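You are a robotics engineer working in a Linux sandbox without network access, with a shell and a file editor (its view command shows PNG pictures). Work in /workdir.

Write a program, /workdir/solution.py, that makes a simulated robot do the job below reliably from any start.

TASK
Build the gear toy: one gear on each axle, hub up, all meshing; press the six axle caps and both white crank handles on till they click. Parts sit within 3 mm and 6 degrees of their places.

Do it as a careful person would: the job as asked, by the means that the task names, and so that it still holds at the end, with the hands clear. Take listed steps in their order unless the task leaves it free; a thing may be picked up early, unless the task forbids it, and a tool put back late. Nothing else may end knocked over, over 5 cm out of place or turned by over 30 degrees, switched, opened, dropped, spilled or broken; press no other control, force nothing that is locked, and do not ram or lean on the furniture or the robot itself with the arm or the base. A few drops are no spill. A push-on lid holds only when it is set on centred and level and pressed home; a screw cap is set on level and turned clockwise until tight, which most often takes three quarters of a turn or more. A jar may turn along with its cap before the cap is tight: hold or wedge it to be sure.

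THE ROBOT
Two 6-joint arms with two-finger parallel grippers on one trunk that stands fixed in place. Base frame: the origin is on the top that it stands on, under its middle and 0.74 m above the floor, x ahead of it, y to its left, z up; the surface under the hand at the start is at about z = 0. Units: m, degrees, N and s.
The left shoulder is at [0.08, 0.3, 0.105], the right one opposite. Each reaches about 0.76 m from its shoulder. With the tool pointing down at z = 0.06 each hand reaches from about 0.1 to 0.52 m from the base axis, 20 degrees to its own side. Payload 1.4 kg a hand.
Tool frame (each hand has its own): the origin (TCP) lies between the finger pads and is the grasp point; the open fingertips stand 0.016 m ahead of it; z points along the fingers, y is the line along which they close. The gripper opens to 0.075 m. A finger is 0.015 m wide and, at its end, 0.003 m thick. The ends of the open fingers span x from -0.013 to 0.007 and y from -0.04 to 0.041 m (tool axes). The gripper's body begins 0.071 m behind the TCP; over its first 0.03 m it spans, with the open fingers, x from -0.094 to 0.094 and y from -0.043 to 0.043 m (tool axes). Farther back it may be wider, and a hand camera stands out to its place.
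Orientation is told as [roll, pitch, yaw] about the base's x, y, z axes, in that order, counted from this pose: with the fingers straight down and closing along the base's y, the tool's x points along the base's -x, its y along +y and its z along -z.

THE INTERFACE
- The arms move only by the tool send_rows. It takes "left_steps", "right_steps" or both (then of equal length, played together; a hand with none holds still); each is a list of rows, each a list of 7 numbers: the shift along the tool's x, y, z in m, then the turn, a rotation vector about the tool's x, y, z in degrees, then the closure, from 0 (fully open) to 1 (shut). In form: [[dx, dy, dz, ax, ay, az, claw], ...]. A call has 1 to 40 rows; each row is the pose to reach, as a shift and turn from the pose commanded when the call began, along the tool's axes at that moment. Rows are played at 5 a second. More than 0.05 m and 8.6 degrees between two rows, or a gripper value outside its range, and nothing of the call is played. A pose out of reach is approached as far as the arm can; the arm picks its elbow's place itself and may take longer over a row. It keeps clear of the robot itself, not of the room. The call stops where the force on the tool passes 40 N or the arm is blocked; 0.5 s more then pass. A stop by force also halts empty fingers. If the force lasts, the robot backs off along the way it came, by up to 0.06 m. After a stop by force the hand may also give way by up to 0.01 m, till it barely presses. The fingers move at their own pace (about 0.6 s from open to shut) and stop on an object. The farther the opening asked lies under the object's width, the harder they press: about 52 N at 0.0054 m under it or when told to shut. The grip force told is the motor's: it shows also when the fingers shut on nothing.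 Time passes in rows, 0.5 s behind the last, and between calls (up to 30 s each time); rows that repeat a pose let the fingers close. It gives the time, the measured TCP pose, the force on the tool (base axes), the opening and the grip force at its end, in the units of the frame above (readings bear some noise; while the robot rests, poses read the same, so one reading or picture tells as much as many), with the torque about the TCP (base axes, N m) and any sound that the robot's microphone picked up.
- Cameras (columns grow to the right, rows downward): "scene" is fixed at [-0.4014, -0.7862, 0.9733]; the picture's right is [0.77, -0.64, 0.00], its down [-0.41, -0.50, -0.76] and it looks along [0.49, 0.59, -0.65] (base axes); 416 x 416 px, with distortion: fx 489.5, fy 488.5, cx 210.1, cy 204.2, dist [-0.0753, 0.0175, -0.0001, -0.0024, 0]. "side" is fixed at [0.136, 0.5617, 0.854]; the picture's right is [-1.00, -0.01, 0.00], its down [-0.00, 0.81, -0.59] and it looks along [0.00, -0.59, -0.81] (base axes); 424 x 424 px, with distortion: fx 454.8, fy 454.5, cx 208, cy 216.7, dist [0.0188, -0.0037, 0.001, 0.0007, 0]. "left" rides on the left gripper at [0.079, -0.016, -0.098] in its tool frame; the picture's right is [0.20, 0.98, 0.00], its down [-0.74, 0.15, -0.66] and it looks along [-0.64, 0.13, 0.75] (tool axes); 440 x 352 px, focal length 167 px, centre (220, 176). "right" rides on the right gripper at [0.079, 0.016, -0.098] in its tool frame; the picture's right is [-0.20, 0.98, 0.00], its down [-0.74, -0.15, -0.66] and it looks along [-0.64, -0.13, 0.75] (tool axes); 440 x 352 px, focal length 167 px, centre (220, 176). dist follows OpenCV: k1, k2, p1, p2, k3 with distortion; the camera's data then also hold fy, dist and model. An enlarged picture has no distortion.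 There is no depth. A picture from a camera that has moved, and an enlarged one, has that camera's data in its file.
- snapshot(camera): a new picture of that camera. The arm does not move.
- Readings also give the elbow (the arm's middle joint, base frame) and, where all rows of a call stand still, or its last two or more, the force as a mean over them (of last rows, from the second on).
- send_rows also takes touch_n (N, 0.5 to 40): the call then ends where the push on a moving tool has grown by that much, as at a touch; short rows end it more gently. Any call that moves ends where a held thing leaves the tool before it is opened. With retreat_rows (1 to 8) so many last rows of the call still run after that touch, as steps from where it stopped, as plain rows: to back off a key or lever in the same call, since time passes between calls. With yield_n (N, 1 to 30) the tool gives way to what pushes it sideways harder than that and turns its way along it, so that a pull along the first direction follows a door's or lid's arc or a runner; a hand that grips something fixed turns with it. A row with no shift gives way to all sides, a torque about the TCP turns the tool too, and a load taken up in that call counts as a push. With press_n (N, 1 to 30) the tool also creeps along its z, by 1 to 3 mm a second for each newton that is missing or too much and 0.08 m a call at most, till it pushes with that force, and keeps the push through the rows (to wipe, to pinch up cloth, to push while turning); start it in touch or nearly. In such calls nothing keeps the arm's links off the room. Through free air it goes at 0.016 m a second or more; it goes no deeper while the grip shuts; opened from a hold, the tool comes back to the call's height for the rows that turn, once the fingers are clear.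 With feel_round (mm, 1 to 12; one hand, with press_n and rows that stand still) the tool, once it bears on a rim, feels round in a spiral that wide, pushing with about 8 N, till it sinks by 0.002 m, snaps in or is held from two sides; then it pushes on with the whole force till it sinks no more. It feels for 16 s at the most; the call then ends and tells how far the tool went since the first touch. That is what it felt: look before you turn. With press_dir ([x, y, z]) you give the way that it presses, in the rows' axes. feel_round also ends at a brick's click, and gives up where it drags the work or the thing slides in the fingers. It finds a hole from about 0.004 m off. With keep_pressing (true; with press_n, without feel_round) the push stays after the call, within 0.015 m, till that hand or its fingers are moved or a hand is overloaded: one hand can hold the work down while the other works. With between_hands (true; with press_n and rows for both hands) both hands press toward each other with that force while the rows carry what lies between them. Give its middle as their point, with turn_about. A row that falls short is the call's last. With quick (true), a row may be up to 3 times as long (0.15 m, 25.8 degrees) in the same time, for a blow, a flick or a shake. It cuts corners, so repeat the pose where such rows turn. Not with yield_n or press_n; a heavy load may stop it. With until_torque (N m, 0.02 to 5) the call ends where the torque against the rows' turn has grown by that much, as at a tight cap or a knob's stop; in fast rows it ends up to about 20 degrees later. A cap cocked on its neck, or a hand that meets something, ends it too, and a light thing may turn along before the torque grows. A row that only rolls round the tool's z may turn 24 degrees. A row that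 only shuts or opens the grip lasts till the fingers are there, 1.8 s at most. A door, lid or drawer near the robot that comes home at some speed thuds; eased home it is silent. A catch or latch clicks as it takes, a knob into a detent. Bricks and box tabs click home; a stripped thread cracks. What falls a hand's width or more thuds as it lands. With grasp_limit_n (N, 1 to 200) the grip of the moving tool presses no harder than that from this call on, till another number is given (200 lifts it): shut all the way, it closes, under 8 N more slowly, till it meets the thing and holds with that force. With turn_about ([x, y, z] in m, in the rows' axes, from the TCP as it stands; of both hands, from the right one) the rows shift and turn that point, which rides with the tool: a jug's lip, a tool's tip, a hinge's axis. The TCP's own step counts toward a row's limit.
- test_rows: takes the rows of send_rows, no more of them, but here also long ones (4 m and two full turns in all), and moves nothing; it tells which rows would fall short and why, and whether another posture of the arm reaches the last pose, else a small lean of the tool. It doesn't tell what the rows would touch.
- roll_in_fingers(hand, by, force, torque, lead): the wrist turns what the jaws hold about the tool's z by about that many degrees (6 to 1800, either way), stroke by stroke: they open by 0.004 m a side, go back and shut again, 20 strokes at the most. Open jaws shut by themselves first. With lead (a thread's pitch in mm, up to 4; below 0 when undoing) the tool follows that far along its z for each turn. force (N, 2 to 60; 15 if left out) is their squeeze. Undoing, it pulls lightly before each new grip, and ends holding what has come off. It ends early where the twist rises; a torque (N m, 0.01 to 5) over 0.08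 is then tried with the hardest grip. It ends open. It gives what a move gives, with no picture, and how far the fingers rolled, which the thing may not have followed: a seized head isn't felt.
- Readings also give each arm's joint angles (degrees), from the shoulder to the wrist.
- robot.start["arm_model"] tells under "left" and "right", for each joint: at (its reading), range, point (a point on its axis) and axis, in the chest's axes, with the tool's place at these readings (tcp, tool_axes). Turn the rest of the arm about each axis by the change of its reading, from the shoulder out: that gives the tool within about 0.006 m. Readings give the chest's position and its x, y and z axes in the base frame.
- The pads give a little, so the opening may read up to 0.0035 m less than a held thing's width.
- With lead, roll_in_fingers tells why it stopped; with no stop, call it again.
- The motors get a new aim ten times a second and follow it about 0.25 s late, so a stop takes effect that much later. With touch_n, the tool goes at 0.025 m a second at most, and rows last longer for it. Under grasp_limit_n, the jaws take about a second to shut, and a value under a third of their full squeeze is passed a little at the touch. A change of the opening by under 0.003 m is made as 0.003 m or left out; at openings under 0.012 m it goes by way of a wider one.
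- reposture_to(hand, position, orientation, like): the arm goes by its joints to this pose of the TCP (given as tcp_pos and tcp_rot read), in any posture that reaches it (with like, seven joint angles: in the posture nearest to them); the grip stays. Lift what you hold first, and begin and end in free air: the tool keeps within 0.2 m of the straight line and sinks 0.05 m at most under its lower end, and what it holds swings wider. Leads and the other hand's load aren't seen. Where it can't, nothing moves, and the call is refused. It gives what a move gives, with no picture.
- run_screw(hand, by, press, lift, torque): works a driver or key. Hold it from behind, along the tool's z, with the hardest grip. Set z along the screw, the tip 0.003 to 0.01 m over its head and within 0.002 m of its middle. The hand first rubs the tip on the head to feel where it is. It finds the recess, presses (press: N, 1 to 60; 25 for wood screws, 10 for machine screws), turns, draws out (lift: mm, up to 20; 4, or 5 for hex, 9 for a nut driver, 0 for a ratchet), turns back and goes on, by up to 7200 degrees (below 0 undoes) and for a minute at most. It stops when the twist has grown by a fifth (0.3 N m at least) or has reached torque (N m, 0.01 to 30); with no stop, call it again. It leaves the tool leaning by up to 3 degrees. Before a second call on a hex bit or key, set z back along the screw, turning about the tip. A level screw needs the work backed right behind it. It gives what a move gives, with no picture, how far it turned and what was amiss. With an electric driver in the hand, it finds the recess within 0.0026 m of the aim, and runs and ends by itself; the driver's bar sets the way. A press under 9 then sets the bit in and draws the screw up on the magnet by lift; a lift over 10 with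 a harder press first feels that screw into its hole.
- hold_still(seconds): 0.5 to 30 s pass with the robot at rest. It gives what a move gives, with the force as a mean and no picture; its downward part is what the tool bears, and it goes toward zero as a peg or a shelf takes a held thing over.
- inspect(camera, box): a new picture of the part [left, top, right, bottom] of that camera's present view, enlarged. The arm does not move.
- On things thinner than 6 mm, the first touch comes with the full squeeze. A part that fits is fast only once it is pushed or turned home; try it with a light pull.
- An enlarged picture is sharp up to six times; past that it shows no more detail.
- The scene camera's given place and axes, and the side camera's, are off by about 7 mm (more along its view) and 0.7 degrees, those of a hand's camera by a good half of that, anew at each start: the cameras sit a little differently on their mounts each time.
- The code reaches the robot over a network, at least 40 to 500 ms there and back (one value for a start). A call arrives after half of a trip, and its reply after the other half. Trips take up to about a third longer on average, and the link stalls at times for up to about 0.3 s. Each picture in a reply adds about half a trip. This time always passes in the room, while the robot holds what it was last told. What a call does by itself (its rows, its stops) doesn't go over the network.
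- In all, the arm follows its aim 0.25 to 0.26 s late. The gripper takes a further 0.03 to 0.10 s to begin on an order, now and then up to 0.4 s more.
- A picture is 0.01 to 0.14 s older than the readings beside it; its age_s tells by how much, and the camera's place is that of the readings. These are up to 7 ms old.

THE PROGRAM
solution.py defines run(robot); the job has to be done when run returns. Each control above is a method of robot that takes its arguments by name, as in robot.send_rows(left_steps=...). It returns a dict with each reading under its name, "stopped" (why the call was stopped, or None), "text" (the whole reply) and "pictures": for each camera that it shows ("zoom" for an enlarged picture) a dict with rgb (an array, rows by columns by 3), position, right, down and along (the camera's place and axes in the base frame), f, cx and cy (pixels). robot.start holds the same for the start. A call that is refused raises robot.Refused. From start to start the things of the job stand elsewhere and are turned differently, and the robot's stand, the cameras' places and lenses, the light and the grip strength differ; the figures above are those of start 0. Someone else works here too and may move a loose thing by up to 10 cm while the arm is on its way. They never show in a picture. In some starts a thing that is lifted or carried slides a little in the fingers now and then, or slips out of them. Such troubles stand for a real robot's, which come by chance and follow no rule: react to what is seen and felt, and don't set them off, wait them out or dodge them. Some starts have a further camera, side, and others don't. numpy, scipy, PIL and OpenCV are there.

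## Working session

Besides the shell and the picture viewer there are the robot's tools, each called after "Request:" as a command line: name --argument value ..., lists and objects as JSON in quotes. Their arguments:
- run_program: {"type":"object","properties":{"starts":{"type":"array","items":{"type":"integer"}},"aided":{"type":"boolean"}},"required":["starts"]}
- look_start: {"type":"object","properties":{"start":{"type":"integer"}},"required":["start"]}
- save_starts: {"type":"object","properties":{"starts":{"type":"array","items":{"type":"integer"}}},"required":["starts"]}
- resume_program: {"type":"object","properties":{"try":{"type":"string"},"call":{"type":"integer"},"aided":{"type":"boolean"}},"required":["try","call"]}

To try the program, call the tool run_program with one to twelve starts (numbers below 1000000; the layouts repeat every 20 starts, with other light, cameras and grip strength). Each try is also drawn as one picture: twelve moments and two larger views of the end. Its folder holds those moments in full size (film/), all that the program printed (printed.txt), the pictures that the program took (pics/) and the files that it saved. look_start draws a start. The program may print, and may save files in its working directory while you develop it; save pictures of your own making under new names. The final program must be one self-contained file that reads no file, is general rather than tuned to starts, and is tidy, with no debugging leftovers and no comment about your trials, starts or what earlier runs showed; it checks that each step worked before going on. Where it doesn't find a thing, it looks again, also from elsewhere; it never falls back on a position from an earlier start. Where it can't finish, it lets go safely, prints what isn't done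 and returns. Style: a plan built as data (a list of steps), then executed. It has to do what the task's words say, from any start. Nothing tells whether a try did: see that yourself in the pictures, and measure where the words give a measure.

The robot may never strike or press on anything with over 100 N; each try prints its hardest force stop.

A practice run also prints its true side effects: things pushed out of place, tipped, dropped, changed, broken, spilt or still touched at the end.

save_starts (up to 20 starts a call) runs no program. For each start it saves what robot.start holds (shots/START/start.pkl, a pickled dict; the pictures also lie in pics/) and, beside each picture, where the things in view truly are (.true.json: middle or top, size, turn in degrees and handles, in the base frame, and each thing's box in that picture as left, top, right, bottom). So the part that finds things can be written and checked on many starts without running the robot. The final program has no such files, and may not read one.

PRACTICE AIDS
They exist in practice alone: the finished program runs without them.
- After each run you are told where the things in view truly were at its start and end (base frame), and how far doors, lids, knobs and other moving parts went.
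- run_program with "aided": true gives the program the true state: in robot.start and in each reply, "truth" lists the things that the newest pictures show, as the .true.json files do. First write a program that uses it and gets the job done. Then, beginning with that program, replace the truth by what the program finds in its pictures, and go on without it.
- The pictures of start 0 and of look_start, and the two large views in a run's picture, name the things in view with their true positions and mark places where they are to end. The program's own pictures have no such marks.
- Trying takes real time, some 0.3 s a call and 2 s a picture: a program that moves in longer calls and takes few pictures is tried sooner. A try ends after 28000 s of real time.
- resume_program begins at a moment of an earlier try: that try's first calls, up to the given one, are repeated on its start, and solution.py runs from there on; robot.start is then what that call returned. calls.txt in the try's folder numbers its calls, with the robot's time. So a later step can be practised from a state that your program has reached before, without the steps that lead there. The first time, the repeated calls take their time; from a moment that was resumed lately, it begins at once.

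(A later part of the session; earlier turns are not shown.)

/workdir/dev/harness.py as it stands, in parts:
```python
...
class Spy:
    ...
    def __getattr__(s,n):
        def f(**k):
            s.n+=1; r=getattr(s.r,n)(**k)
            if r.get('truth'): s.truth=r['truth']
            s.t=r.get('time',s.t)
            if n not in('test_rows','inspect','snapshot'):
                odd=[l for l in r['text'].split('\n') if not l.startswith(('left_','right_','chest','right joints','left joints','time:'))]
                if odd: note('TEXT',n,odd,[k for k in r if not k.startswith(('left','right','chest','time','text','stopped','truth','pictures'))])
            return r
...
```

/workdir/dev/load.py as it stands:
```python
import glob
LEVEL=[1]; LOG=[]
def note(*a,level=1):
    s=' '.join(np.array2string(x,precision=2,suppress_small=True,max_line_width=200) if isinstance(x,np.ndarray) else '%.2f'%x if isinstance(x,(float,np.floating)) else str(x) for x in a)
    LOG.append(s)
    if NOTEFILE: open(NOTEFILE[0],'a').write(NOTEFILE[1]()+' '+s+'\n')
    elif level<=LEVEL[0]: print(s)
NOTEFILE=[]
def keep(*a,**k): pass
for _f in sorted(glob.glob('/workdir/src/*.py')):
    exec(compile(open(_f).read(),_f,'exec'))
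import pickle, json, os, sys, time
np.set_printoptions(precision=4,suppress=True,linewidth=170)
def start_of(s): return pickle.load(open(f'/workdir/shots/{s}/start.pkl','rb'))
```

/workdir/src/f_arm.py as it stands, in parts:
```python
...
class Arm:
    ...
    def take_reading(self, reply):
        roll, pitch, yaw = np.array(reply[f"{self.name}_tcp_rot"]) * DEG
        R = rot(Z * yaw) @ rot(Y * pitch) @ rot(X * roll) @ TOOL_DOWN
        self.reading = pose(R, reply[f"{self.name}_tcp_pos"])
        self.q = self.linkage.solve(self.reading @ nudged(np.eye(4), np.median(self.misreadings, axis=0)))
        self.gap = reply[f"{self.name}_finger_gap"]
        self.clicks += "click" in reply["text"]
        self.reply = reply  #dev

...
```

Request:
run_program --starts '[7,6,10,3,1,13]' --aided true

```text
start 7: the program ran to its end; ended at 408 s after 514 calls; force stops 0; side effects: gt handle0 is still touched; picture: runs/013_start7/film.png
truly, at the start (base frame, m): gear toy base middle [0.34, 0.01, 0.037], turned -90.0 degrees; toy gear middle [0.396, -0.288, 0.022], turned 119.0 degrees; toy gear middle [0.275, 0.22, 0.022], turned -40.0 degrees; toy gear middle [0.467, -0.192, 0.022], turned 179.0 degrees; toy gear middle [0.395, 0.367, 0.022], turned -79.0 degrees; toy gear middle [0.283, -0.314, 0.022], turned 7.0 degrees; toy gear middle [0.398, 0.244, 0.022], turned -146.0 degrees; axle cap middle [0.125, 0.066, 0.007], turned 17.0 degrees; axle cap middle [0.196, 0.27, 0.016], turned 72.0 degrees; axle cap middle [0.183, 0.015, 0.016], turned -57.0 degrees; axle cap middle [0.089, -0.049, 0.007], turned 38.0 degrees; axle cap middle [0.221, 0.054, 0.016], turned 95.0 degrees; axle cap middle [0.151, -0.123, 0.007], turned 23.0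 degrees; crank handle middle [0.532, 0.203, 0.007], turned 5.0 degrees; crank handle middle [0.497, 0.055, 0.007], turned -14.0 degrees; blue t-shirt middle [0.314, -0.533, 0.032], its own corners (two of the hem, then the upper outer ends) [[0.309, -0.454, 0.001], [0.319, -0.526, 0.001], [0.216, -0.583, 0.001], [0.391, -0.478, 0.001]], the middle of its top edge [0.292, -0.617, 0.005], 20% lying open
truly, at the end (base frame, m): gear toy base middle [0.341, 0.009, 0.037], turned -90.0 degrees; toy gear middle [0.396, -0.288, 0.022], turned 119.0 degrees; toy gear middle [0.275, 0.22, 0.022], turned -40.0 degrees; toy gear middle [0.467, -0.192, 0.022], turned 179.0 degrees; toy gear middle [0.324, -0.017, 0.044], turned 156.0 degrees; toy gear middle [0.283, -0.314, 0.022], turned 7.0 degrees; toy gear middle [0.398, 0.244, 0.022], turned -146.0 degrees; axle cap middle [0.125, 0.066, 0.007], turned 17.0 degrees; axle cap middle [0.193, 0.27, 0.016], turned 73.0 degrees; axle cap middle [0.324, -0.017, 0.065], turned -60.0 degrees; axle cap middle [0.089, -0.049, 0.007], turned 38.0 degrees; axle cap middle [0.221, 0.054, 0.016], turned 95.0 degrees; axle cap middle [0.151, -0.123, 0.007], turned 23.0 degrees; crank handle middle [0.304, -0.009, 0.104], turned 38.0 degrees; crank handle middle [0.497, 0.055, 0.007], turned -14.0 degrees; kit board middle [0.32, 0.01, 0.005], turned -90.0 degrees
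crank handle at axle 3: the crank handle lies otherwise than it seemed
crank handle at axle 3: the crank handle lies otherwise than it seemed
crank handle at axle 3: the left arm finds no free way
crank handle at axle 3: the fingers did not close on the crank handle
crank handle at axle 3: the fingers do not get down around the crank handle
crank handle at axle 3: the left arm was stopped
CRASH Trouble('there is no place to put the crank handle down') ['harness.py:52', 'k_build.py:40', 'k_build.py:55', 'k_build.py:125']

start 6: the program ran to its end; ended at 484 s after 424 calls; force stops 0; side effects: gt handle0 is still touched; picture: runs/013_start6/film.png
truly, at the start (base frame, m): gear toy base middle [0.39, 0.01, 0.037], turned -90.0 degrees; toy gear middle [0.469, -0.282, 0.022], turned -127.0 degrees; toy gear middle [0.524, 0.147, 0.022], turned 98.0 degrees; toy gear middle [0.515, -0.166, 0.022], turned -120.0 degrees; toy gear middle [0.425, 0.339, 0.022], turned 86.0 degrees; toy gear middle [0.282, -0.295, 0.022], turned -162.0 degrees; toy gear middle [0.33, 0.324, 0.022], turned -82.0 degrees; axle cap middle [0.217, 0.117, 0.016], turned 10.0 degrees; axle cap middle [0.217, 0.244, 0.016], turned 156.0 degrees; axle cap middle [0.222, -0.156, 0.016], turned 70.0 degrees; axle cap middle [0.159, -0.003, 0.007], turned -102.0 degrees; axle cap middle [0.203, 0.032, 0.007], turned -120.0 degrees; axle cap middle [0.157, -0.12, 0.007], turned 101.0 degrees; crank handle middle [0.566, -0.063, 0.007], turned 154.0 degrees; crank handle middle [0.508, 0.045, 0.016], turned 70.0 degrees; blue t-shirt middle [0.364, -0.533, 0.032], its own corners (two of the hem, then the upper outer ends) [[0.359, -0.454, 0.001], [0.369, -0.526,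 0.001], [0.266, -0.583, 0.001], [0.441, -0.478, 0.001]], the middle of its top edge [0.342, -0.617, 0.005], 20% lying open
truly, at the end (base frame, m): gear toy base middle [0.39, 0.01, 0.037], turned -90.0 degrees; toy gear middle [0.469, -0.282, 0.022], turned -127.0 degrees; toy gear middle [0.524, 0.147, 0.022], turned 98.0 degrees; toy gear middle [0.515, -0.166, 0.022], turned -120.0 degrees; toy gear middle [0.372, -0.017, 0.044], turned 44.0 degrees; toy gear middle [0.282, -0.295, 0.022], turned -162.0 degrees; toy gear middle [0.33, 0.324, 0.022], turned -82.0 degrees; axle cap middle [0.372, -0.017, 0.065], turned -30.0 degrees; axle cap middle [0.217, 0.244, 0.016], turned 156.0 degrees; axle cap middle [0.222, -0.156, 0.016], turned 70.0 degrees; axle cap middle [0.159, -0.003, 0.007], turned -102.0 degrees; axle cap middle [0.203, 0.032, 0.007], turned -120.0 degrees; axle cap middle [0.157, -0.12, 0.007], turned 101.0 degrees; crank handle middle [0.397, 0.005, 0.114], turned -100.0 degrees; crank handle middle [0.506, 0.046, 0.016], turned 154.0 degrees; kit board middle [0.37, 0.01, 0.005], turned -90.0 degrees
crank handle at axle 3: the crank handle is no longer where it was
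crank handle at axle 3: the right arm finds no free way
crank handle at axle 3: the part does not come to rest above its seat
CRASH Trouble('there is no place to put the crank handle down') ['harness.py:52', 'k_build.py:40', 'k_build.py:55', 'k_build.py:125']

start 10: the program ran to its end; ended at 559 s after 568 calls; force stops 0; side effects: none; picture: runs/013_start10/film.png
truly, at the start (base frame, m): gear toy base middle [0.342, -0.031, 0.037], turned -90.0 degrees; toy gear middle [0.397, -0.266, 0.022], turned -90.0 degrees; toy gear middle [0.451, 0.107, 0.022], turned 161.0 degrees; toy gear middle [0.277, -0.251, 0.022], turned 10.0 degrees; toy gear middle [0.453, 0.274, 0.022], turned 61.0 degrees; toy gear middle [0.276, -0.328, 0.022], turned 119.0 degrees; toy gear middle [0.314, 0.202, 0.022], turned 64.0 degrees; axle cap middle [0.153, 0.092, 0.007], turned -127.0 degrees; axle cap middle [0.231, 0.261, 0.016], turned 79.0 degrees; axle cap middle [0.193, -0.069, 0.016], turned 69.0 degrees; axle cap middle [0.132, -0.111, 0.007], turned 13.0 degrees; axle cap middle [0.233, -0.07, 0.016], turned 82.0 degrees; axle cap middle [0.216, -0.212, 0.016], turned -19.0 degrees; crank handle middle [0.459, 0.179, 0.016], turned 43.0 degrees; crank handle middle [0.493, -0.1, 0.007], turned 17.0 degrees; folded red t-shirt middle [0.28, 0.485, 0.031], turned -89.0 degrees
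truly, at the end (base frame, m): gear toy base middle [0.342, -0.031, 0.037], turned -90.0 degrees; toy gear middle [0.397, -0.266, 0.022], turned -90.0 degrees; toy gear middle [0.441, 0.079, 0.022], turned 152.0 degrees; toy gear middle [0.277, -0.251, 0.022], turned 10.0 degrees; toy gear middle [0.325, -0.058, 0.044], turned -22.0 degrees; toy gear middle [0.276, -0.328, 0.022], turned 119.0 degrees; toy gear middle [0.314, 0.202, 0.022], turned 64.0 degrees; axle cap middle [0.153, 0.092, 0.007], turned -127.0 degrees; axle cap middle [0.231, 0.261, 0.016], turned 79.0 degrees; axle cap middle [0.193, -0.069, 0.016], turned 69.0 degrees; axle cap middle [0.132, -0.111, 0.007], turned 13.0 degrees; axle cap middle [0.233, -0.07, 0.016], turned 82.0 degrees; axle cap middle [0.326, -0.149, 0.065], turned -19.0 degrees; crank handle middle [0.208, 0.158, 0.016], turned -83.0 degrees; crank handle middle [0.493, -0.1, 0.007], turned 17.0 degrees; folded red t-shirt middle [0.28, 0.485, 0.031], turned -89.0 degrees
axle cap at axle 3: the right arm finds no free way
axle cap at axle 3: the right arm finds no free way
axle cap at axle 3: the right arm finds no free way
axle cap at axle 3: the right arm finds no free way
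axle cap at axle 3: the right arm finds no free way
axle cap at axle 3: the right arm finds no free way
axle cap at axle 3: the right arm finds no free way
axle cap at axle 3: the right arm finds no free way
crank handle at axle 3: the crank handle lies otherwise than it seemed
crank handle at axle 3: the left arm finds no free way
crank handle at axle 3: the left arm finds no free way
crank handle at axle 3: the left arm finds no free way
crank handle at axle 3: the fingers do not get down around the crank handle
crank handle at axle 3: the left arm finds no free way
axle cap at axle 1: the right arm finds no free way
axle cap at axle 1: the right arm finds no free way
axle cap at axle 1: the right arm finds no free way
axle cap at axle 1: the right arm finds no free way
result [1, 0, 0, 1] cpu 74

start 3: the program ran to its end; ended at 306 s after 328 calls; force stops 0; side effects: gt handle0 is still touched; picture: runs/013_start3/film.png
truly, at the start (base frame, m): gear toy base middle [0.39, -0.09, 0.037], turned -90.0 degrees; toy gear middle [0.506, -0.362, 0.022], turned 36.0 degrees; toy gear middle [0.368, 0.131, 0.022], turned -35.0 degrees; toy gear middle [0.325, -0.31, 0.022], turned 10.0 degrees; toy gear middle [0.48, 0.185, 0.022], turned 29.0 degrees; toy gear middle [0.353, -0.432, 0.022], turned 168.0 degrees; toy gear middle [0.344, 0.256, 0.022], turned -39.0 degrees; axle cap middle [0.271, 0.265, 0.016], turned 103.0 degrees; axle cap middle [0.204, 0.103, 0.011], turned -51.0 degrees; axle cap middle [0.218, -0.196, 0.016], turned -12.0 degrees; axle cap middle [0.219, -0.132, 0.016], turned 162.0 degrees; axle cap middle [0.237, -0.071, 0.016], turned -1.0 degrees; axle cap middle [0.284, -0.079, 0.016], turned 72.0 degrees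; crank handle middle [0.49, -0.037, 0.016], turned 1.0 degrees; crank handle middle [0.522, -0.016, 0.015], turned -90.0 degrees; folded red t-shirt middle [0.33, 0.435, 0.031], turned -89.0 degrees
truly, at the end (base frame, m): gear toy base middle [0.39, -0.09, 0.037], turned -90.0 degrees; toy gear middle [0.506, -0.362, 0.022], turned 36.0 degrees; toy gear middle [0.368, 0.131, 0.022], turned -35.0 degrees; toy gear middle [0.325, -0.31, 0.022], turned 10.0 degrees; toy gear middle [0.373, -0.116, 0.044], turned -22.0 degrees; toy gear middle [0.353, -0.432, 0.022], turned 168.0 degrees; toy gear middle [0.344, 0.256, 0.022], turned -39.0 degrees; axle cap middle [0.271, 0.265, 0.016], turned 103.0 degrees; axle cap middle [0.204, 0.103, 0.011], turned -51.0 degrees; axle cap middle [0.372, -0.116, 0.065], turned -36.0 degrees; axle cap middle [0.219, -0.132, 0.016], turned 162.0 degrees; axle cap middle [0.237, -0.071, 0.016], turned -1.0 degrees; axle cap middle [0.284, -0.079, 0.016], turned 72.0 degrees; crank handle middle [0.429, -0.138, 0.117], turned 154.0 degrees; crank handle middle [0.522, -0.016, 0.016], turned -85.0 degrees; kit board middle [0.37, -0.09, 0.005], turned -90.0 degrees
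crank handle at axle 3: the part does not come to rest above its seat
CRASH Trouble('there is no place to put the crank handle down') ['harness.py:52', 'k_build.py:40', 'k_build.py:55', 'k_build.py:125']

start 1: the program ran to its end; ended at 573 s after 596 calls; force stops 0; side effects: gt handle1 is still touched; picture: runs/013_start1/film.png
truly, at the start (base frame, m): gear toy base middle [0.34, 0.06, 0.037], turned -90.0 degrees; toy gear middle [0.441, -0.235, 0.022], turned 127.0 degrees; toy gear middle [0.314, 0.266, 0.022], turned 39.0 degrees; toy gear middle [0.275, -0.16, 0.022], turned 10.0 degrees; toy gear middle [0.389, 0.414, 0.022], turned -179.0 degrees; toy gear middle [0.338, -0.34, 0.018], turned -152.0 degrees; toy gear middle [0.27, 0.365, 0.022], turned -126.0 degrees; axle cap middle [0.199, 0.261, 0.016], turned 77.0 degrees; axle cap middle [0.125, 0.219, 0.007], turned 30.0 degrees; axle cap middle [0.125, 0.015, 0.007], turned 161.0 degrees; axle cap middle [0.232, -0.026, 0.016], turned 88.0 degrees; axle cap middle [0.183, -0.07, 0.016], turned 43.0 degrees; axle cap middle [0.195, -0.027, 0.016], turned -141.0 degrees; crank handle middle [0.464, 0.065, 0.016], turned 20.0 degrees; crank handle middle [0.543, 0.0, 0.007], turned -3.0 degrees; blue t-shirt middle [0.314, -0.483, 0.032], its own corners (two of the hem, then the upper outer ends) [[0.309, -0.404, 0.001], [0.319, -0.476, 0.001], [0.216, -0.533, 0.001], [0.391, -0.428, 0.001]], the middle of its top edge [0.292, -0.567, 0.005], 20% lying open
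truly, at the end (base frame, m): gear toy base middle [0.361, -0.157, 0.048], turned -59.0 degrees; toy gear middle [0.442, -0.375, 0.013], turned 137.0 degrees; toy gear middle [0.314, 0.266, 0.022], turned 39.0 degrees; toy gear middle [0.275, -0.168, 0.022], turned 11.0 degrees; toy gear middle [0.362, -0.188, 0.058], turned 2.0 degrees; toy gear middle [0.31, -0.349, 0.013], turned -168.0 degrees; toy gear middle [0.27, 0.365, 0.022], turned -125.0 degrees; axle cap middle [0.199, 0.261, 0.016], turned 77.0 degrees; axle cap middle [0.125, 0.219, 0.007], turned 30.0 degrees; axle cap middle [0.125, 0.015, 0.007], turned 161.0 degrees; axle cap middle [0.365, -0.186, 0.079], turned 117.0 degrees; axle cap middle [0.183, -0.07, 0.016], turned 43.0 degrees; axle cap middle [0.195, -0.027, 0.016], turned -141.0 degrees; crank handle middle [0.386, -0.186, 0.075], turned 7.0 degrees; crank handle middle [0.344, -0.176, 0.128], turned -103.0 degrees; blue t-shirt middle [0.314, -0.483, 0.032], its own corners (two of the hem, then the upper outer ends) [[0.309, -0.404, 0.001], [0.319, -0.476, 0.001], [0.216, -0.533, 0.001], [0.391, -0.428, 0.001]], the middle of its top edge [0.292, -0.567, 0.005], 20% lying open
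axle cap at axle 3: the axle cap is no longer where it was
crank handle at axle 3: the right arm was stopped
crank handle at axle 3: the toy's base is not to be seen
crank handle at axle 3: the right arm was stopped
crank handle at axle 3: the crank handle lies otherwise than it seemed
crank handle at axle 3: the left arm was stopped
CRASH Trouble('there is no place to put the crank handle down') ['harness.py:52', 'k_build.py:40', 'k_build.py:55', 'k_build.py:125']

start 13: the program ran to its end; ended at 482 s after 527 calls; force stops 0; side effects: none; picture: runs/013_start13/film.png
truly, at the start (base frame, m): gear toy base middle [0.4, -0.097, 0.037], turned -91.0 degrees; toy gear middle [0.527, -0.377, 0.022], turned -32.0 degrees; toy gear middle [0.338, 0.114, 0.022], turned -41.0 degrees; toy gear middle [0.519, -0.234, 0.022], turned 55.0 degrees; toy gear middle [0.533, 0.188, 0.022], turned 68.0 degrees; toy gear middle [0.356, -0.484, 0.02], turned 30.0 degrees; toy gear middle [0.424, 0.255, 0.022], turned -55.0 degrees; axle cap middle [0.204, 0.118, 0.007], turned 45.0 degrees; axle cap middle [0.266, 0.16, 0.016], turned -131.0 degrees; axle cap middle [0.248, -0.267, 0.016], turned 118.0 degrees; axle cap middle [0.285, -0.087, 0.016], turned 175.0 degrees; axle cap middle [0.233, -0.119, 0.016], turned -138.0 degrees; axle cap middle [0.132, -0.143, 0.007], turned -133.0 degrees; crank handle middle [0.487, -0.119, 0.016], turned 61.0 degrees; crank handle middle [0.418, -0.297, 0.016], turned -90.0 degrees; folded red t-shirt middle [0.33, 0.435, 0.031], turned -89.0 degrees
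truly, at the end (base frame, m): gear toy base middle [0.4, -0.097, 0.037], turned -91.0 degrees; toy gear middle [0.527, -0.377, 0.022], turned -32.0 degrees; toy gear middle [0.338, 0.114, 0.022], turned -41.0 degrees; toy gear middle [0.519, -0.234, 0.022], turned 55.0 degrees; toy gear middle [0.382, -0.124, 0.044], turned 51.0 degrees; toy gear middle [0.356, -0.484, 0.02], turned 30.0 degrees; toy gear middle [0.424, 0.255, 0.022], turned -55.0 degrees; axle cap middle [0.204, 0.118, 0.007], turned 45.0 degrees; axle cap middle [0.266, 0.16, 0.016], turned -131.0 degrees; axle cap middle [0.382, -0.215, 0.065], turned 104.0 degrees; axle cap middle [0.285, -0.087, 0.016], turned 175.0 degrees; axle cap middle [0.382, -0.124, 0.065], turned -132.0 degrees; axle cap middle [0.132, -0.143, 0.007], turned -133.0 degrees; crank handle middle [0.395, -0.107, 0.065], turned 94.0 degrees; crank handle middle [0.421, -0.297, 0.016], turned -6.0 degrees; folded red t-shirt middle [0.33, 0.435, 0.031], turned -89.0 degrees
crank handle at axle 3: the crank handle lies otherwise than it seemed
crank handle at axle 3: the left arm was stopped
result [1, 1, 1, 1] cpu 59
```

```bash
cd /workdir; grep -h TEXT runs/013_*/notes.txt | cut -c12- | cut -c1-200 | sed 's/[0-9]\+/N/g' | sort | uniq -c | sort -rn | head -12; sed -n '/STEP green/,$p' runs/013_start13/notes.txt | grep -v "settle\|  load\|  base\|examine" | cut -c1-175
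```

```text
    182 TEXT send_rows ['stops so far: N'] ['stops so far']
      7 TEXT send_rows ['heard: snap'] ['heard']
      5 TEXT reposture_to ['stops so far: N'] ['stops so far']
      3 TEXT send_rows ['stops so far: N', 'stopped in row N (left hand): the arm was blocked; the commanded pose is now the measured one'] ['stops so far']
      2 TEXT send_rows ['heard: snap', 'stops so far: N'] ['heard', 'stops so far']
      1 TEXT send_rows ['stops so far: N', 'stopped in row N (right hand): the arm was blocked; the commanded pose is now the measured one'] ['stops so far']
      1 TEXT send_rows ["right hand out of reach, approached as far as the arm can: row N (row N: the arm would meet the robot's body; short by N.N m and N.N degrees)", 'stops so far: N'] ['stops so far']
 268   139 STEP green gear at axle 3 left cost 2.30 from [531.57 185.54  21.5 ] [ 0.   -0.01  1.  ] hold [ 0.5   0.   -0.87] via None
 273   149  take [-17.13  -5.02 -27.83] 44.82 27.00 sag -0.50
 278   156  take [ 0.08 -2.   -2.07] 0.26 27.00 sag -0.75
 280   159  take [-1.03 -0.57  0.41] 0.16 27.00 sag -0.50
 281   162  down 0.32 [ 0.5  -0.54  0.32]
 282   164  grip 16.90 54.20
 288   170  line up [ 0.92 -0.87 19.02] [-1.88 -1.27  0.01]
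 292   174  line up [-1.69 -1.66 -1.98] [ 0.34  0.27 -0.  ]
 296   179  line up [ 0.13  0.59 -0.65] [ 0.03  0.09 -0.  ]
 297   182  slide 22.80 26.25 [1.88 0.85 3.48] [ 2.5 -3.6  0.5]
 298   185  slide -6.00 -1.28 [ 1.5  -0.5   4.77] [ 1.  -1.9  1.7]
 301   186  seated green gear at axle 3 [ 0.8   1.49 -0.19] in tool [-1.28  0.51  0.99]
 306   191   mounted green gear 0.70 389.11 [ 1.08 -0.64 -0.56  0.27  0.23  0.04]
 306   191 STEP axle cap at axle 3 right cost 0.13 from [ 230.85 -118.66   16.71] [0.   0.01 1.  ] hold [ 0.13  0.   -0.99] via None
 312   202  take [ -8.53   1.09 -19.14] 19.89 27.20 sag -0.50
 314   205  take [-0.46 -0.55  1.53] 0.16 27.20 sag -0.75
 315   208  down -0.15 [ 0.46 -1.13 -0.15]
 316   210  grip 17.50 54.20
 322   215  line up [ 1.72  1.93 13.75] [ 0.86 -1.91  0.  ]
 325   217  line up [ 1.15 -2.52  0.45] [-0.27 -0.33  0.  ]
 328   219  line up [-0.24  0.24  1.09] [ 0.36 -0.03 -0.  ]
 330   224  press 2 [ 0.1  -0.61  0.45] [ 0.1   0.37 -0.02] [1.4 1.5 5. ] 0
 331   225  press 4 [ 0.11 -0.72  0.35] [ 0.1   0.37 -0.12] [0.1 0.2 5.4] 0
 332   226  press 7 [-0.12 -0.83  0.14] [ 0.05  0.45 -0.12] [-0.8 -0.1  7.6] 0
 333   227 TEXT send_rows ['heard: snap'] ['heard']
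 333   227  press 10 [ 0.1  -0.96 -1.25] [-0.03  0.41 -0.13] [ 0.   0.8 10.1] 0
 334   228  press 13 [-0.21 -0.69 -1.66] [-0.17  0.45 -0.05] [-0.3  0.1 13.1] 0
 335   229  press 16 [-0.13 -0.97 -1.86] [-0.08  0.49 -0.14] [ 1.4  0.6 16.7] 0
 336   230  press 19 [-0.11 -1.1  -2.26] [-0.17  0.45 -0.15] [-1.5 -0.1 18.7] 0
 337   231  press 22 [-0.44 -1.11 -2.76] [-0.22  0.53 -0.05] [-1.7 -0.9 21.4] 0
 338   232  press 25 [-0.56 -1.32 -3.37] [-0.27  0.62 -0.05] [ 0.9 -0.2 22.9] 0
 339   232  press 28 [-2.16 -1.92 -6.6 ] [-0.59  1.01 -0.06] [ 0.6 -1.7 26. ] 0
 340   233  press 31 [-2.35 -1.97 -8.83] [-0.78  1.37 -0.07] [ 0.4  0.  27.9] 0
 341   234  press 34 [-2.26 -2.48 -9.23] [-0.78  1.37 -0.17] [ 0.6  0.2 30.6] 0
 344   237  seated axle cap at axle 3 [-0.07  0.02 -0.12] in tool [-0.04  0.05  0.12]
 349   242   mounted axle cap 0.72 111.33 [-0.08 -0.04  0.07 -0.31  0.28 -0.09]
 349   242 STEP crank handle at axle 3 right cost 14.45 from [ 485.66 -118.82   16.48] [-0.48 -0.88  0.03] hold [-0.97  0.   -0.26] via [ -0.71  -0.71   0.02 279.2   75.2   15
 354   248  take [-13.22   8.24 -29.77] 4.57 22.00 sag 0.50
 359   255  take [ 2.19 -1.68 -0.83] 0.71 22.00 sag 0.50
 361   257  take [ 0.28 -1.02 -0.08] 0.23 22.00 sag 0.50
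 362   260  down 1.87 [0.87 0.22 1.87]
 363   262  grip 12.30 51.60
 371   277  put 1.63
 376   283 STEP crank handle at axle 3 left cost 5.59 from [263.06  58.92  16.92] [-0.71 -0.71  0.03] hold [ 0.71  0.   -0.71] via None
 382   294  take [ 16.49   4.21 -18.12] 7.97 22.00 sag 0.50
 385   299 TROUBLE the crank handle lies otherwise than it seemed
 386   300 STEP crank handle at axle 3 left cost 7.70 from [262.19  59.37  15.45] [-0.69 -0.72 -0.04] hold [ 0.87  0.   -0.5 ] via None
 390   306  take [  6.53  -4.91 -17.82] 23.64 22.00 sag 0.25
 396   314  take [-1.13  0.53  2.03] 0.78 22.00 sag -0.25
 397   317  down 0.53 [1.31 0.88 0.53]
 398   319  grip 12.40 50.10
 404   329   mounted green gear 0.67 142.96 [ 0.65 -0.6  -0.14  0.18  0.08 -0.51]
 404   329  line up [-0.46 -3.21 22.16] [-1.1  -1.36 -0.  ]
 409   335   mounted green gear 0.65 246.66 [ 0.79 -0.71  0.03  0.02 -0.19  0.55]
 409   335  line up [-1.03 -0.02 -0.96] [ 0.01 -0.04  0.  ]
 412   338   mounted green gear 0.65 244.64 [ 0.73 -0.73  0.03  0.03 -0.06 -0.14]
 412   338  line up [-0.09 -0.26 -0.14] [0.15 0.36 0.  ]
 414   343  press 2 [-1.43  0.7   0.2 ] [ 0.36  0.65 -0.08] [0.2 0.1 2.6] 0
 415   344  press 4 [-2.5   0.32 -0.73] [ 0.52  0.78 -0.06] [0.2 0.6 4.3] 0
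 416   346  press 7 [-2.02  1.83 -2.33] [ 0.66  0.96 -0.03] [-2.2 -0.6  6.1] 0
 417   347  press 10 [-3.48  2.56 -4.29] [ 0.98  1.22 -0.  ] [ 0.8 -0.3 10.6] 0
 418   349 TEXT send_rows ['stops so far: 1', 'stopped in row 5 (left hand): the arm was blocked; the commanded pose is now the measured one'] ['stops so far']
 418   349 STOP stopped in row 5 (left hand): the arm was blocked; the commanded pose is now the measured one  about the tool's z of: [110.0, -130.0]
chest position: [-0.0, -0.0, 0.1049]
chest axes: [[1.0, 0.0, 0.0], [0.0, 1.0, 0.0], [0.0, 0.0, 1.0]]
stops so far: 1
stopped in row 5 (left hand): the arm was blocked; the commanded pose is now the measured one
 418   349 TROUBLE the left arm was stopped
 419   351 TEXT send_rows ['stops so far: 1'] ['stops so far']
 420   352 TEXT reposture_to ['stops so far: 1'] ['stops so far']
 422   355 TEXT send_rows ['stops so far: 1'] ['stops so far']
 423   357 TEXT send_rows ['stops so far: 1'] ['stops so far']
 424   359 TEXT send_rows ['stops so far: 1'] ['stops so far']
 425   361 TEXT send_rows ['stops so far: 1'] ['stops so far']
 426   364 TEXT send_rows ['stops so far: 1'] ['stops so far']
 426   364  put 2.27
 427   364 TEXT send_rows ['stops so far: 1'] ['stops so far']
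 428   366 TEXT send_rows ['stops so far: 1'] ['stops so far']
 429   369 TEXT send_rows ['stops so far: 1'] ['stops so far']
 430   370 TEXT send_rows ['stops so far: 1'] ['stops so far']
 431   370 STEP crank handle at axle 3 right cost 0.28 from [265.05  11.27  30.91] [ 0.05 -0.03  1.  ] hold [ 0.13  0.   -0.99] via None
 432   371 TEXT send_rows ['stops so far: 1'] ['stops so far']
 434   375 TEXT send_rows ['stops so far: 1'] ['stops so far']
 436   379 TEXT send_rows ['stops so far: 1'] ['stops so far']
 437   379  take [  1.05  -6.67 -23.48] 20.56 22.00 sag -0.50
 439   381 TEXT send_rows ['stops so far: 1'] ['stops so far']
 440   383 TEXT send_rows ['stops so far: 1'] ['stops so far']
 441   385 TEXT send_rows ['stops so far: 1'] ['stops so far']
 442   388 TEXT send_rows ['stops so far: 1'] ['stops so far']
 443   388  take [-0.74 -0.8  -0.73] 0.27 22.00 sag 0.00
 444   391 TEXT send_rows ['stops so far: 1'] ['stops so far']
 444   391  down -0.32 [ 0.67 -0.02 -0.32]
 445   392 TEXT send_rows ['stops so far: 1'] ['stops so far']
 445   392  grip 12.40 50.90
 446   394 TEXT send_rows ['stops so far: 1'] ['stops so far']
 449   398 TEXT send_rows ['stops so far: 1'] ['stops so far']
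 451   398   mounted green gear 0.72 235.55 [ 0.42  0.38 -1.35  0.15  0.39  4.73]
 451   398  line up [ 4.35  5.76 15.18] [ 1.92 -2.37  0.  ]
 452   400 TEXT send_rows ['stops so far: 1'] ['stops so far']
 454   400   mounted green gear 0.69 217.52 [ 0.36  0.37 -1.2   0.02  0.47  0.02]
 454   400  line up [ 1.18 -0.67  0.01] [-0.13 -0.08  0.  ]
 455   402 TEXT send_rows ['stops so far: 1'] ['stops so far']
 456   405 TEXT send_rows ['stops so far: 1'] ['stops so far']
 458   405   mounted green gear 0.69 216.12 [ 0.31  0.38 -1.13 -0.1   0.53 -0.06]
 458   405  line up [ 1.46 -0.38  0.1 ] [ 0.04  0.16 -0.  ]
 459   407 TEXT send_rows ['stops so far: 1'] ['stops so far']
 460   409 TEXT send_rows ['stops so far: 1'] ['stops so far']
 461   411 TEXT send_rows ['stops so far: 1'] ['stops so far']
 463   411   mounted green gear 0.68 210.05 [ 0.32  0.37 -1.12 -0.06  0.58  0.  ]
 463   411  line up [-0.76 -0.09  0.42] [-0.16 -0.15  0.  ]
 464   414 TEXT send_rows ['stops so far: 1'] ['stops so far']
 465   415 TEXT send_rows ['stops so far: 1'] ['stops so far']
 465   415  press 2 [ 0.16 -1.24 -0.3 ] [-0.18  0.26 -0.15] [0.5 0.4 2.4] 0
 466   416 TEXT send_rows ['stops so far: 1'] ['stops so far']
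 466   416  press 4 [ 0.   -0.49 -1.  ] [-0.26  0.21 -0.17] [1.5 0.7 3.4] 0
 467   417 TEXT send_rows ['stops so far: 1'] ['stops so far']
 467   417  press 7 [ 0.14 -0.94 -1.5 ] [-0.31  0.3  -0.27] [1.7 0.2 7.5] 0
 468   418 TEXT send_rows ['stops so far: 1'] ['stops so far']
 468   418  press 10 [ 0.31 -1.31 -2.02] [-0.41  0.47 -0.17] [-2.  -1.3  8.2] 0
 469   419 TEXT send_rows ['heard: snap', 'stops so far: 1'] ['heard', 'stops so far']
 469   419  press 13 [-0.05 -1.35 -3.23] [-0.46  0.56 -0.17] [-0.9  0.  12.4] 0
 470   420 TEXT send_rows ['stops so far: 1'] ['stops so far']
 470   420  press 16 [ 0.09 -1.62 -3.62] [-0.54  0.51 -0.28] [ 0.3  0.5 15.6] 0
 471   421 TEXT send_rows ['stops so far: 1'] ['stops so far']
 471   421  press 19 [-0.38 -1.35 -3.83] [-0.59  0.6  -0.18] [ 1.5  0.5 18.5] 0
 472   422 TEXT send_rows ['stops so far: 1'] ['stops so far']
 472   422  press 22 [-0.34 -1.41 -4.23] [-0.68  0.55 -0.2 ] [-1.1 -0.5 20. ] 0
 473   423 TEXT send_rows ['stops so far: 1'] ['stops so far']
 473   423  press 25 [-0.57 -1.58 -4.94] [-0.78  0.72 -0.2 ] [-0.9  0.1 24.2] 0
 474   424 TEXT send_rows ['stops so far: 1'] ['stops so far']
 474   424  press 28 [-2.05 -2.59 -6.36] [-0.92  0.99 -0.2 ] [-0.5 -0.1 24.8] 0
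 475   425 TEXT send_rows ['stops so far: 1'] ['stops so far']
 475   425  press 31 [-2.11 -3.27 -9.28] [-1.16  1.2  -0.11] [ 0.   0.6 27.3] 0
 476   426 TEXT send_rows ['stops so far: 1'] ['stops so far']
 476   426  press 34 [ -2.73  -3.04 -10.39] [-1.26  1.37 -0.11] [-0.1  0.7 29.7] 0
 477   428 TEXT send_rows ['stops so far: 1'] ['stops so far']
 479   428   mounted green gear 0.68 197.04 [ 0.15 -0.19 -0.73 -1.48  1.64  3.1 ]
 479   428  seated crank handle at axle 3 [ 1.83  0.07 -2.58] in tool [-1.32  0.71  2.78]
 480   430 TEXT send_rows ['stops so far: 1'] ['stops so far']
 481   431 TEXT send_rows ['stops so far: 1'] ['stops so far']
 482   434 TEXT send_rows ['stops so far: 1'] ['stops so far']
 484   434   mounted crank handle 0.74 126.71 [ 0.03 -0.24 -1.04 -0.13  0.73  3.09]
 484   434 STEP axle cap at axle 1 right cost 0.09 from [ 243.36 -265.65   20.7 ] [0.   0.02 1.  ] hold [ 0.13  0.   -0.99] via None
 485   435 TEXT send_rows ['stops so far: 1'] ['stops so far']
 487   438 TEXT send_rows ['stops so far: 1'] ['stops so far']
 489   438  take [ -4.31   4.25 -14.13] 19.90 27.20 sag -2.00
 490   441 TEXT send_rows ['stops so far: 1'] ['stops so far']
 491   443 TEXT send_rows ['stops so far: 1'] ['stops so far']
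 492   443  take [ 0.75 -0.25  0.76] 0.52 27.20 sag -2.00
 493   446 TEXT send_rows ['stops so far: 1'] ['stops so far']
 493   446  down -0.59 [ 0.47 -1.57 -0.59]
 494   448 TEXT send_rows ['stops so far: 1'] ['stops so far']
 494   448  grip 17.80 54.20
 495   450 TEXT send_rows ['stops so far: 1'] ['stops so far']
 498   454 TEXT send_rows ['stops so far: 1'] ['stops so far']
 500   454  line up [-0.32  0.63 12.36] [ 1.26 -2.37  0.01]
 501   456 TEXT send_rows ['stops so far: 1'] ['stops so far']
 502   458 TEXT send_rows ['stops so far: 1'] ['stops so far']
 504   458  line up [ 0.04 -0.24  0.97] [-0.15  0.06  0.  ]
 505   461 TEXT send_rows ['stops so far: 1'] ['stops so far']
 506   462 TEXT send_rows ['stops so far: 1'] ['stops so far']
 506   462  press 2 [ 0.62 -1.59  0.74] [-0.19  0.09  0.08] [ 0.  -0.1  2.6] 0
 507   463 TEXT send_rows ['stops so far: 1'] ['stops so far']
 507   463  press 4 [ 0.48 -1.67  0.52] [-0.13  0.21  0.09] [-1.7 -0.7  3.8] 0
 508   464 TEXT send_rows ['stops so far: 1'] ['stops so far']
 508   464  press 7 [ 0.49 -1.6   0.23] [-0.22  0.18  0.08] [1.4 0.7 8.1] 0
 509   465 TEXT send_rows ['heard: snap', 'stops so far: 1'] ['heard', 'stops so far']
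 509   465  press 10 [ 0.68 -1.57 -1.28] [-0.13  0.21  0.19] [ 0.  -0.8 11.4] 0
 510   466 TEXT send_rows ['stops so far: 1'] ['stops so far']
 510   466  press 13 [ 0.57 -1.41 -1.48] [-0.25  0.28  0.18] [ 0.4  0.3 12.5] 0
 511   467 TEXT send_rows ['stops so far: 1'] ['stops so far']
 511   467  press 16 [ 0.57 -1.41 -1.78] [-0.25  0.28  0.18] [-1.1 -0.1 15.3] 0
 512   468 TEXT send_rows ['stops so far: 1'] ['stops so far']
 512   468  press 19 [ 0.24 -1.72 -2.09] [-0.29  0.37  0.18] [-1.7 -1.2 18.6] 0
 513   469 TEXT send_rows ['stops so far: 1'] ['stops so far']
 513   469  press 22 [ 0.2  -1.91 -2.4 ] [-0.22  0.5   0.19] [-0.9  0.8 20.9] 0
 514   470 TEXT send_rows ['stops so far: 1'] ['stops so far']
 514   470  press 25 [ 0.16 -1.65 -2.62] [-0.38  0.66  0.17] [-0.6 -0.1 24.2] 0
 515   471 TEXT send_rows ['stops so far: 1'] ['stops so far']
 515   471  press 28 [-1.88 -2.58 -5.16] [-0.45  1.16  0.19] [ 1.2  0.  25.1] 0
 516   472 TEXT send_rows ['stops so far: 1'] ['stops so far']
 516   472  press 31 [-2.12 -2.84 -7.5 ] [-0.6   1.64  0.08] [-0.6  0.5 26.8] 0
 517   473 TEXT send_rows ['stops so far: 1'] ['stops so far']
 517   473  press 34 [-2.19 -3.03 -7.89] [-0.57  1.54  0.08] [-2.7 -0.6 28.8] 0
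 518   475 TEXT send_rows ['stops so far: 1'] ['stops so far']
 520   475  seated axle cap at axle 1 [-0.12  0.3  -0.3 ] in tool [-0.28  0.    0.34]
 521   476 TEXT send_rows ['stops so far: 1'] ['stops so far']
 522   477 TEXT send_rows ['stops so far: 1'] ['stops so far']
 523   480 TEXT send_rows ['stops so far: 1'] ['stops so far']
 525   480   mounted axle cap 0.65 101.11 [-0.04 -0.03  0.12 -0.18 -0.33  3.65]
 527   482 TEXT send_rows ['stops so far: 1'] ['stops so far']
```

```bash
cd /workdir; sed -i "s/'left joints','time:'))\]/'left joints','time:','stops so far'))]/" dev/harness.py; sed -i 's/self.clicks += "click" in reply\["text"\]/self.clicks += any(word in str(reply.get("heard")) for word in ("snap", "click"))/' src/f_arm.py
show(){ sed -n "/$2/,\$p" runs/013_start$1/notes.txt | grep -v "stops so far: [0-9]'\] \['\|^chest\|^stop" | grep -v "$3" | cut -c1-200; }; show 7 "STEP crank" "settle\|  base\|mounted" | head -70
```

```text
 370   250 STEP crank handle at axle 3 left cost 5.72 from [493.26  58.06   5.71] [0.31 0.95 0.03] hold [ 0.79  0.   -0.61] via None
 376   259   examine crank handle 0.84 [493.94  59.94   8.02] [ 0.32  0.95 -0.01]
 376   259 TROUBLE the crank handle lies otherwise than it seemed
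 377   261 STEP crank handle at axle 3 left cost 9.35 from [493.94  59.94   8.02] [ 0.32  0.95 -0.01] hold [-0.79  0.   -0.61] via None
 382   271   examine crank handle 0.51 [490.14  45.59   2.86] [0.29 0.94 0.16]
 382   271 TROUBLE the crank handle lies otherwise than it seemed
 383   273 STEP crank handle at axle 3 left cost 8.19 from [490.14  45.59   2.86] [0.29 0.94 0.16] hold [ 0.87  0.   -0.5 ] via None
 385   276   test left hand would fall short: row 26, 27 (row 26: joint 6 at its end (1 is at the shoulder); short by 0.004 m and 146.0 degrees; another posture of the arm reaches the last pose)
 386   276   test left hand would fall short: row 26, 27 (row 26: joint 6 at its end (1 is at the shoulder); short by 0.004 m and 146.0 degrees; another posture of the arm reaches the last pose)
 387   276   test left hand would fall short: row 25, 26, 27 (row 25: joint 6 at its end (1 is at the shoulder); short by 0.004 m and 145.0 degrees; another posture of the arm reaches the last pose)
 388   276   test left hand would fall short: row 26, 27 (row 26: joint 6 at its end (1 is at the shoulder); short by 0.003 m and 147.0 degrees; another posture of the arm reaches the last pose)
 389   276   test left hand would fall short: row 26, 27 (row 26: joint 6 at its end (1 is at the shoulder); short by 0.003 m and 147.0 degrees; another posture of the arm reaches the last pose)
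 390   276   test left hand would fall short: row 25, 26, 27 (row 25: joint 6 at its end (1 is at the shoulder); short by 0.004 m and 146.0 degrees; another posture of the arm reaches the last pose)
 391   276   test left hand would fall short: row 27, 28, 29 (row 27: joint 6 at its end (1 is at the shoulder); short by 0.004 m and 148.0 degrees; another posture of the arm reaches the last pose)
 392   276   test left hand would fall short: row 27, 28, 29 (row 27: joint 6 at its end (1 is at the shoulder); short by 0.004 m and 148.0 degrees; another posture of the arm reaches the last pose)
 393   276   test left hand would fall short: row 26, 27, 28, 29 (row 26: joint 6 at its end (1 is at the shoulder); short by 0.004 m and 147.0 degrees; another posture of the arm reaches the last pos
 394   276   test left hand would fall short: row 27, 28, 29 (row 27: joint 6 at its end (1 is at the shoulder); short by 0.004 m and 149.0 degrees; another posture of the arm reaches the last pose)
 395   276   test left hand would fall short: row 27, 28, 29 (row 27: joint 6 at its end (1 is at the shoulder); short by 0.004 m and 149.0 degrees; another posture of the arm reaches the last pose)
 396   276   test left hand would fall short: row 26, 27, 28, 29 (row 26: joint 6 at its end (1 is at the shoulder); short by 0.004 m and 148.0 degrees; another posture of the arm reaches the last pos
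 397   276   test left hand would fall short: row 29, 30, 31 (row 29: joint 6 at its end (1 is at the shoulder); short by 0.014 m and 150.0 degrees; another posture of the arm reaches the last pose)
 398   276   test left hand would fall short: row 29, 30, 31 (row 29: joint 6 at its end (1 is at the shoulder); short by 0.014 m and 150.0 degrees; another posture of the arm reaches the last pose)
 399   276   test left hand would fall short: row 29, 30, 31 (row 29: joint 6 at its end (1 is at the shoulder); short by 0.014 m and 150.0 degrees; another posture of the arm reaches the last pose)
 400   276   test left hand would fall short: row 29, 30, 31 (row 29: joint 4, 6 at its end (1 is at the shoulder); short by 0.018 m and 151.0 degrees; another posture of the arm reaches the last pose
 401   276   test left hand would fall short: row 29, 30, 31 (row 29: joint 4, 6 at its end (1 is at the shoulder); short by 0.018 m and 151.0 degrees; another posture of the arm reaches the last pose
 402   276   test left hand would fall short: row 29, 30, 31 (row 29: joint 4, 6 at its end (1 is at the shoulder); short by 0.018 m and 151.0 degrees; another posture of the arm reaches the last pose
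 403   276   test left hand would fall short: row 31, 32, 33 (row 31: joint 6 at its end (1 is at the shoulder); short by 0.015 m and 150.0 degrees; another posture of the arm reaches the last pose)
 404   276   test left hand would fall short: row 31, 32, 33 (row 31: joint 6 at its end (1 is at the shoulder); short by 0.015 m and 150.0 degrees; another posture of the arm reaches the last pose)
 405   276   test left hand would fall short: row 31, 32, 33 (row 31: joint 6 at its end (1 is at the shoulder); short by 0.015 m and 150.0 degrees; another posture of the arm reaches the last pose)
 406   276   test left hand would fall short: row 31, 32, 33 (row 31: joint 4, 6 at its end (1 is at the shoulder); short by 0.018 m and 151.0 degrees; another posture of the arm reaches the last pose
 407   276   test left hand would fall short: row 31, 32, 33 (row 31: joint 4, 6 at its end (1 is at the shoulder); short by 0.018 m and 151.0 degrees; another posture of the arm reaches the last pose
 408   276   test left hand would fall short: row 31, 32, 33 (row 31: joint 4, 6 at its end (1 is at the shoulder); short by 0.018 m and 151.0 degrees; another posture of the arm reaches the last pose
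 409   276   test left hand would fall short: row 33, 34, 35 (row 33: joint 4, 6 at its end (1 is at the shoulder); short by 0.017 m and 151.0 degrees; another posture of the arm reaches the last pose
 410   276   test left hand would fall short: row 33, 34, 35 (row 33: joint 4, 6 at its end (1 is at the shoulder); short by 0.017 m and 151.0 degrees; another posture of the arm reaches the last pose
 411   276   test left hand would fall short: row 33, 34, 35 (row 33: joint 4, 6 at its end (1 is at the shoulder); short by 0.017 m and 151.0 degrees; another posture of the arm reaches the last pose
 412   276   test left hand would fall short: row 34, 35, 36 (row 34: joint 6 at its end (1 is at the shoulder); short by 0.016 m and 151.0 degrees; another posture of the arm reaches the last pose)
 413   276   test left hand would fall short: row 34, 35, 36 (row 34: joint 6 at its end (1 is at the shoulder); short by 0.016 m and 151.0 degrees; another posture of the arm reaches the last pose)
 414   276   test left hand would fall short: row 34, 35, 36 (row 34: joint 6 at its end (1 is at the shoulder); short by 0.016 m and 151.0 degrees; another posture of the arm reaches the last pose)
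 415   276   test left hand would fall short: row 35, 36, 37 (row 35: joint 4, 6 at its end (1 is at the shoulder); short by 0.018 m and 151.0 degrees; another posture of the arm reaches the last pose
 416   276   test left hand would fall short: row 35, 36, 37 (row 35: joint 4, 6 at its end (1 is at the shoulder); short by 0.018 m and 151.0 degrees; another posture of the arm reaches the last pose
 417   276   test left hand would fall short: row 35, 36, 37 (row 35: joint 4, 6 at its end (1 is at the shoulder); short by 0.018 m and 151.0 degrees; another posture of the arm reaches the last pose
 418   276   test left hand would fall short: row 37, 38, 39 (row 37: joint 6 at its end (1 is at the shoulder); short by 0.016 m and 151.0 degrees; another posture of the arm reaches the last pose)
 419   276   test left hand would fall short: row 37, 38, 39 (row 37: joint 6 at its end (1 is at the shoulder); short by 0.016 m and 151.0 degrees; another posture of the arm reaches the last pose)
 420   276   test left hand would fall short: row 37, 38, 39 (row 37: joint 6 at its end (1 is at the shoulder); short by 0.016 m and 151.0 degrees; another posture of the arm reaches the last pose)
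 421   276   test left hand would fall short: row 37, 38, 39 (row 37: joint 4, 6 at its end (1 is at the shoulder); short by 0.018 m and 151.0 degrees; another posture of the arm reaches the last pose
 422   276   test left hand would fall short: row 37, 38, 39 (row 37: joint 4, 6 at its end (1 is at the shoulder); short by 0.018 m and 151.0 degrees; another posture of the arm reaches the last pose
 423   276   test left hand would fall short: row 37, 38, 39 (row 37: joint 4, 6 at its end (1 is at the shoulder); short by 0.018 m and 151.0 degrees; another posture of the arm reaches the last pose
 424   276   test left hand would fall short: row 38, 39, 40 (row 38: joint 4, 6 at its end (1 is at the shoulder); short by 0.017 m and 151.0 degrees; another posture of the arm reaches the last pose
 425   276   test left hand would fall short: row 38, 39, 40 (row 38: joint 4, 6 at its end (1 is at the shoulder); short by 0.017 m and 151.0 degrees; another posture of the arm reaches the last pose
 426   276   test left hand would fall short: row 38, 39, 40 (row 38: joint 4, 6 at its end (1 is at the shoulder); short by 0.017 m and 151.0 degrees; another posture of the arm reaches the last pose
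 427   276   test left hand would fall short: row 38, 39, 40 (row 38: joint 4, 6 at its end (1 is at the shoulder); short by 0.018 m and 151.0 degrees; another posture of the arm reaches the last pose
 428   276   test left hand would fall short: row 38, 39, 40 (row 38: joint 4, 6 at its end (1 is at the shoulder); short by 0.018 m and 151.0 degrees; another posture of the arm reaches the last pose
 429   276   test left hand would fall short: row 38, 39, 40 (row 38: joint 4, 6 at its end (1 is at the shoulder); short by 0.018 m and 151.0 degrees; another posture of the arm reaches the last pose
 429   276 TROUBLE the left arm finds no free way
 430   281 STEP crank handle at axle 3 left cost 9.36 from [528.84 210.23   3.82] [ 0.1  -0.99  0.03] hold [ 1.  0. -0.] via [  0.     1.     0.02 204.   266.5   15.72]
 435   288   examine crank handle 0.74 [525.79 210.97  11.66] [ 0.11 -0.99 -0.02]
 435   288  take [ -3.66   2.79 -27.5 ] 23.82 22.00 sag -4.50
 439   292   examine crank handle 0.67 [527.24 213.35  11.76] [ 0.09 -1.   -0.02]
 439   292  take [-2.48 -1.82  1.93] 0.56 22.00 sag -4.50
 441   294   examine crank handle 0.68 [527.59 213.67  11.81] [ 0.09 -1.   -0.02]
 441   294  take [-1.46  0.01 -0.14] 0.18 22.00 sag -4.50
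 442   297  down 2.36 [ 0.64 -1.45  2.36]
 443   298  grip 0.00 35.70
 445   302 TROUBLE the fingers did not close on the crank handle
 446   304 STEP crank handle at axle 3 left cost 9.59 from [527.59 213.67  11.81] [ 0.09 -1.   -0.02] hold [ 0.99  0.   -0.13] via [  0.     1.     0.02 204.   266.5   15.72]
 451   309   examine crank handle 0.71 [536.19 212.05  10.66] [ 0.14 -0.99 -0.02]
 451   309  take [  5.17   2.88 -33.22] 5.11 22.00 sag -3.25
 454   313   examine crank handle 0.72 [536.66 214.2    9.53] [ 0.15 -0.99 -0.02]
 454   313  take [-2.05 -0.66 -0.75] 0.62 22.00 sag -2.25
 456   316   examine crank handle 0.73 [536.83 214.74   9.41] [ 0.15 -0.99 -0.02]
 456   316  take [-0.77  0.37 -1.73] 0.23 22.00 sag -2.00
```

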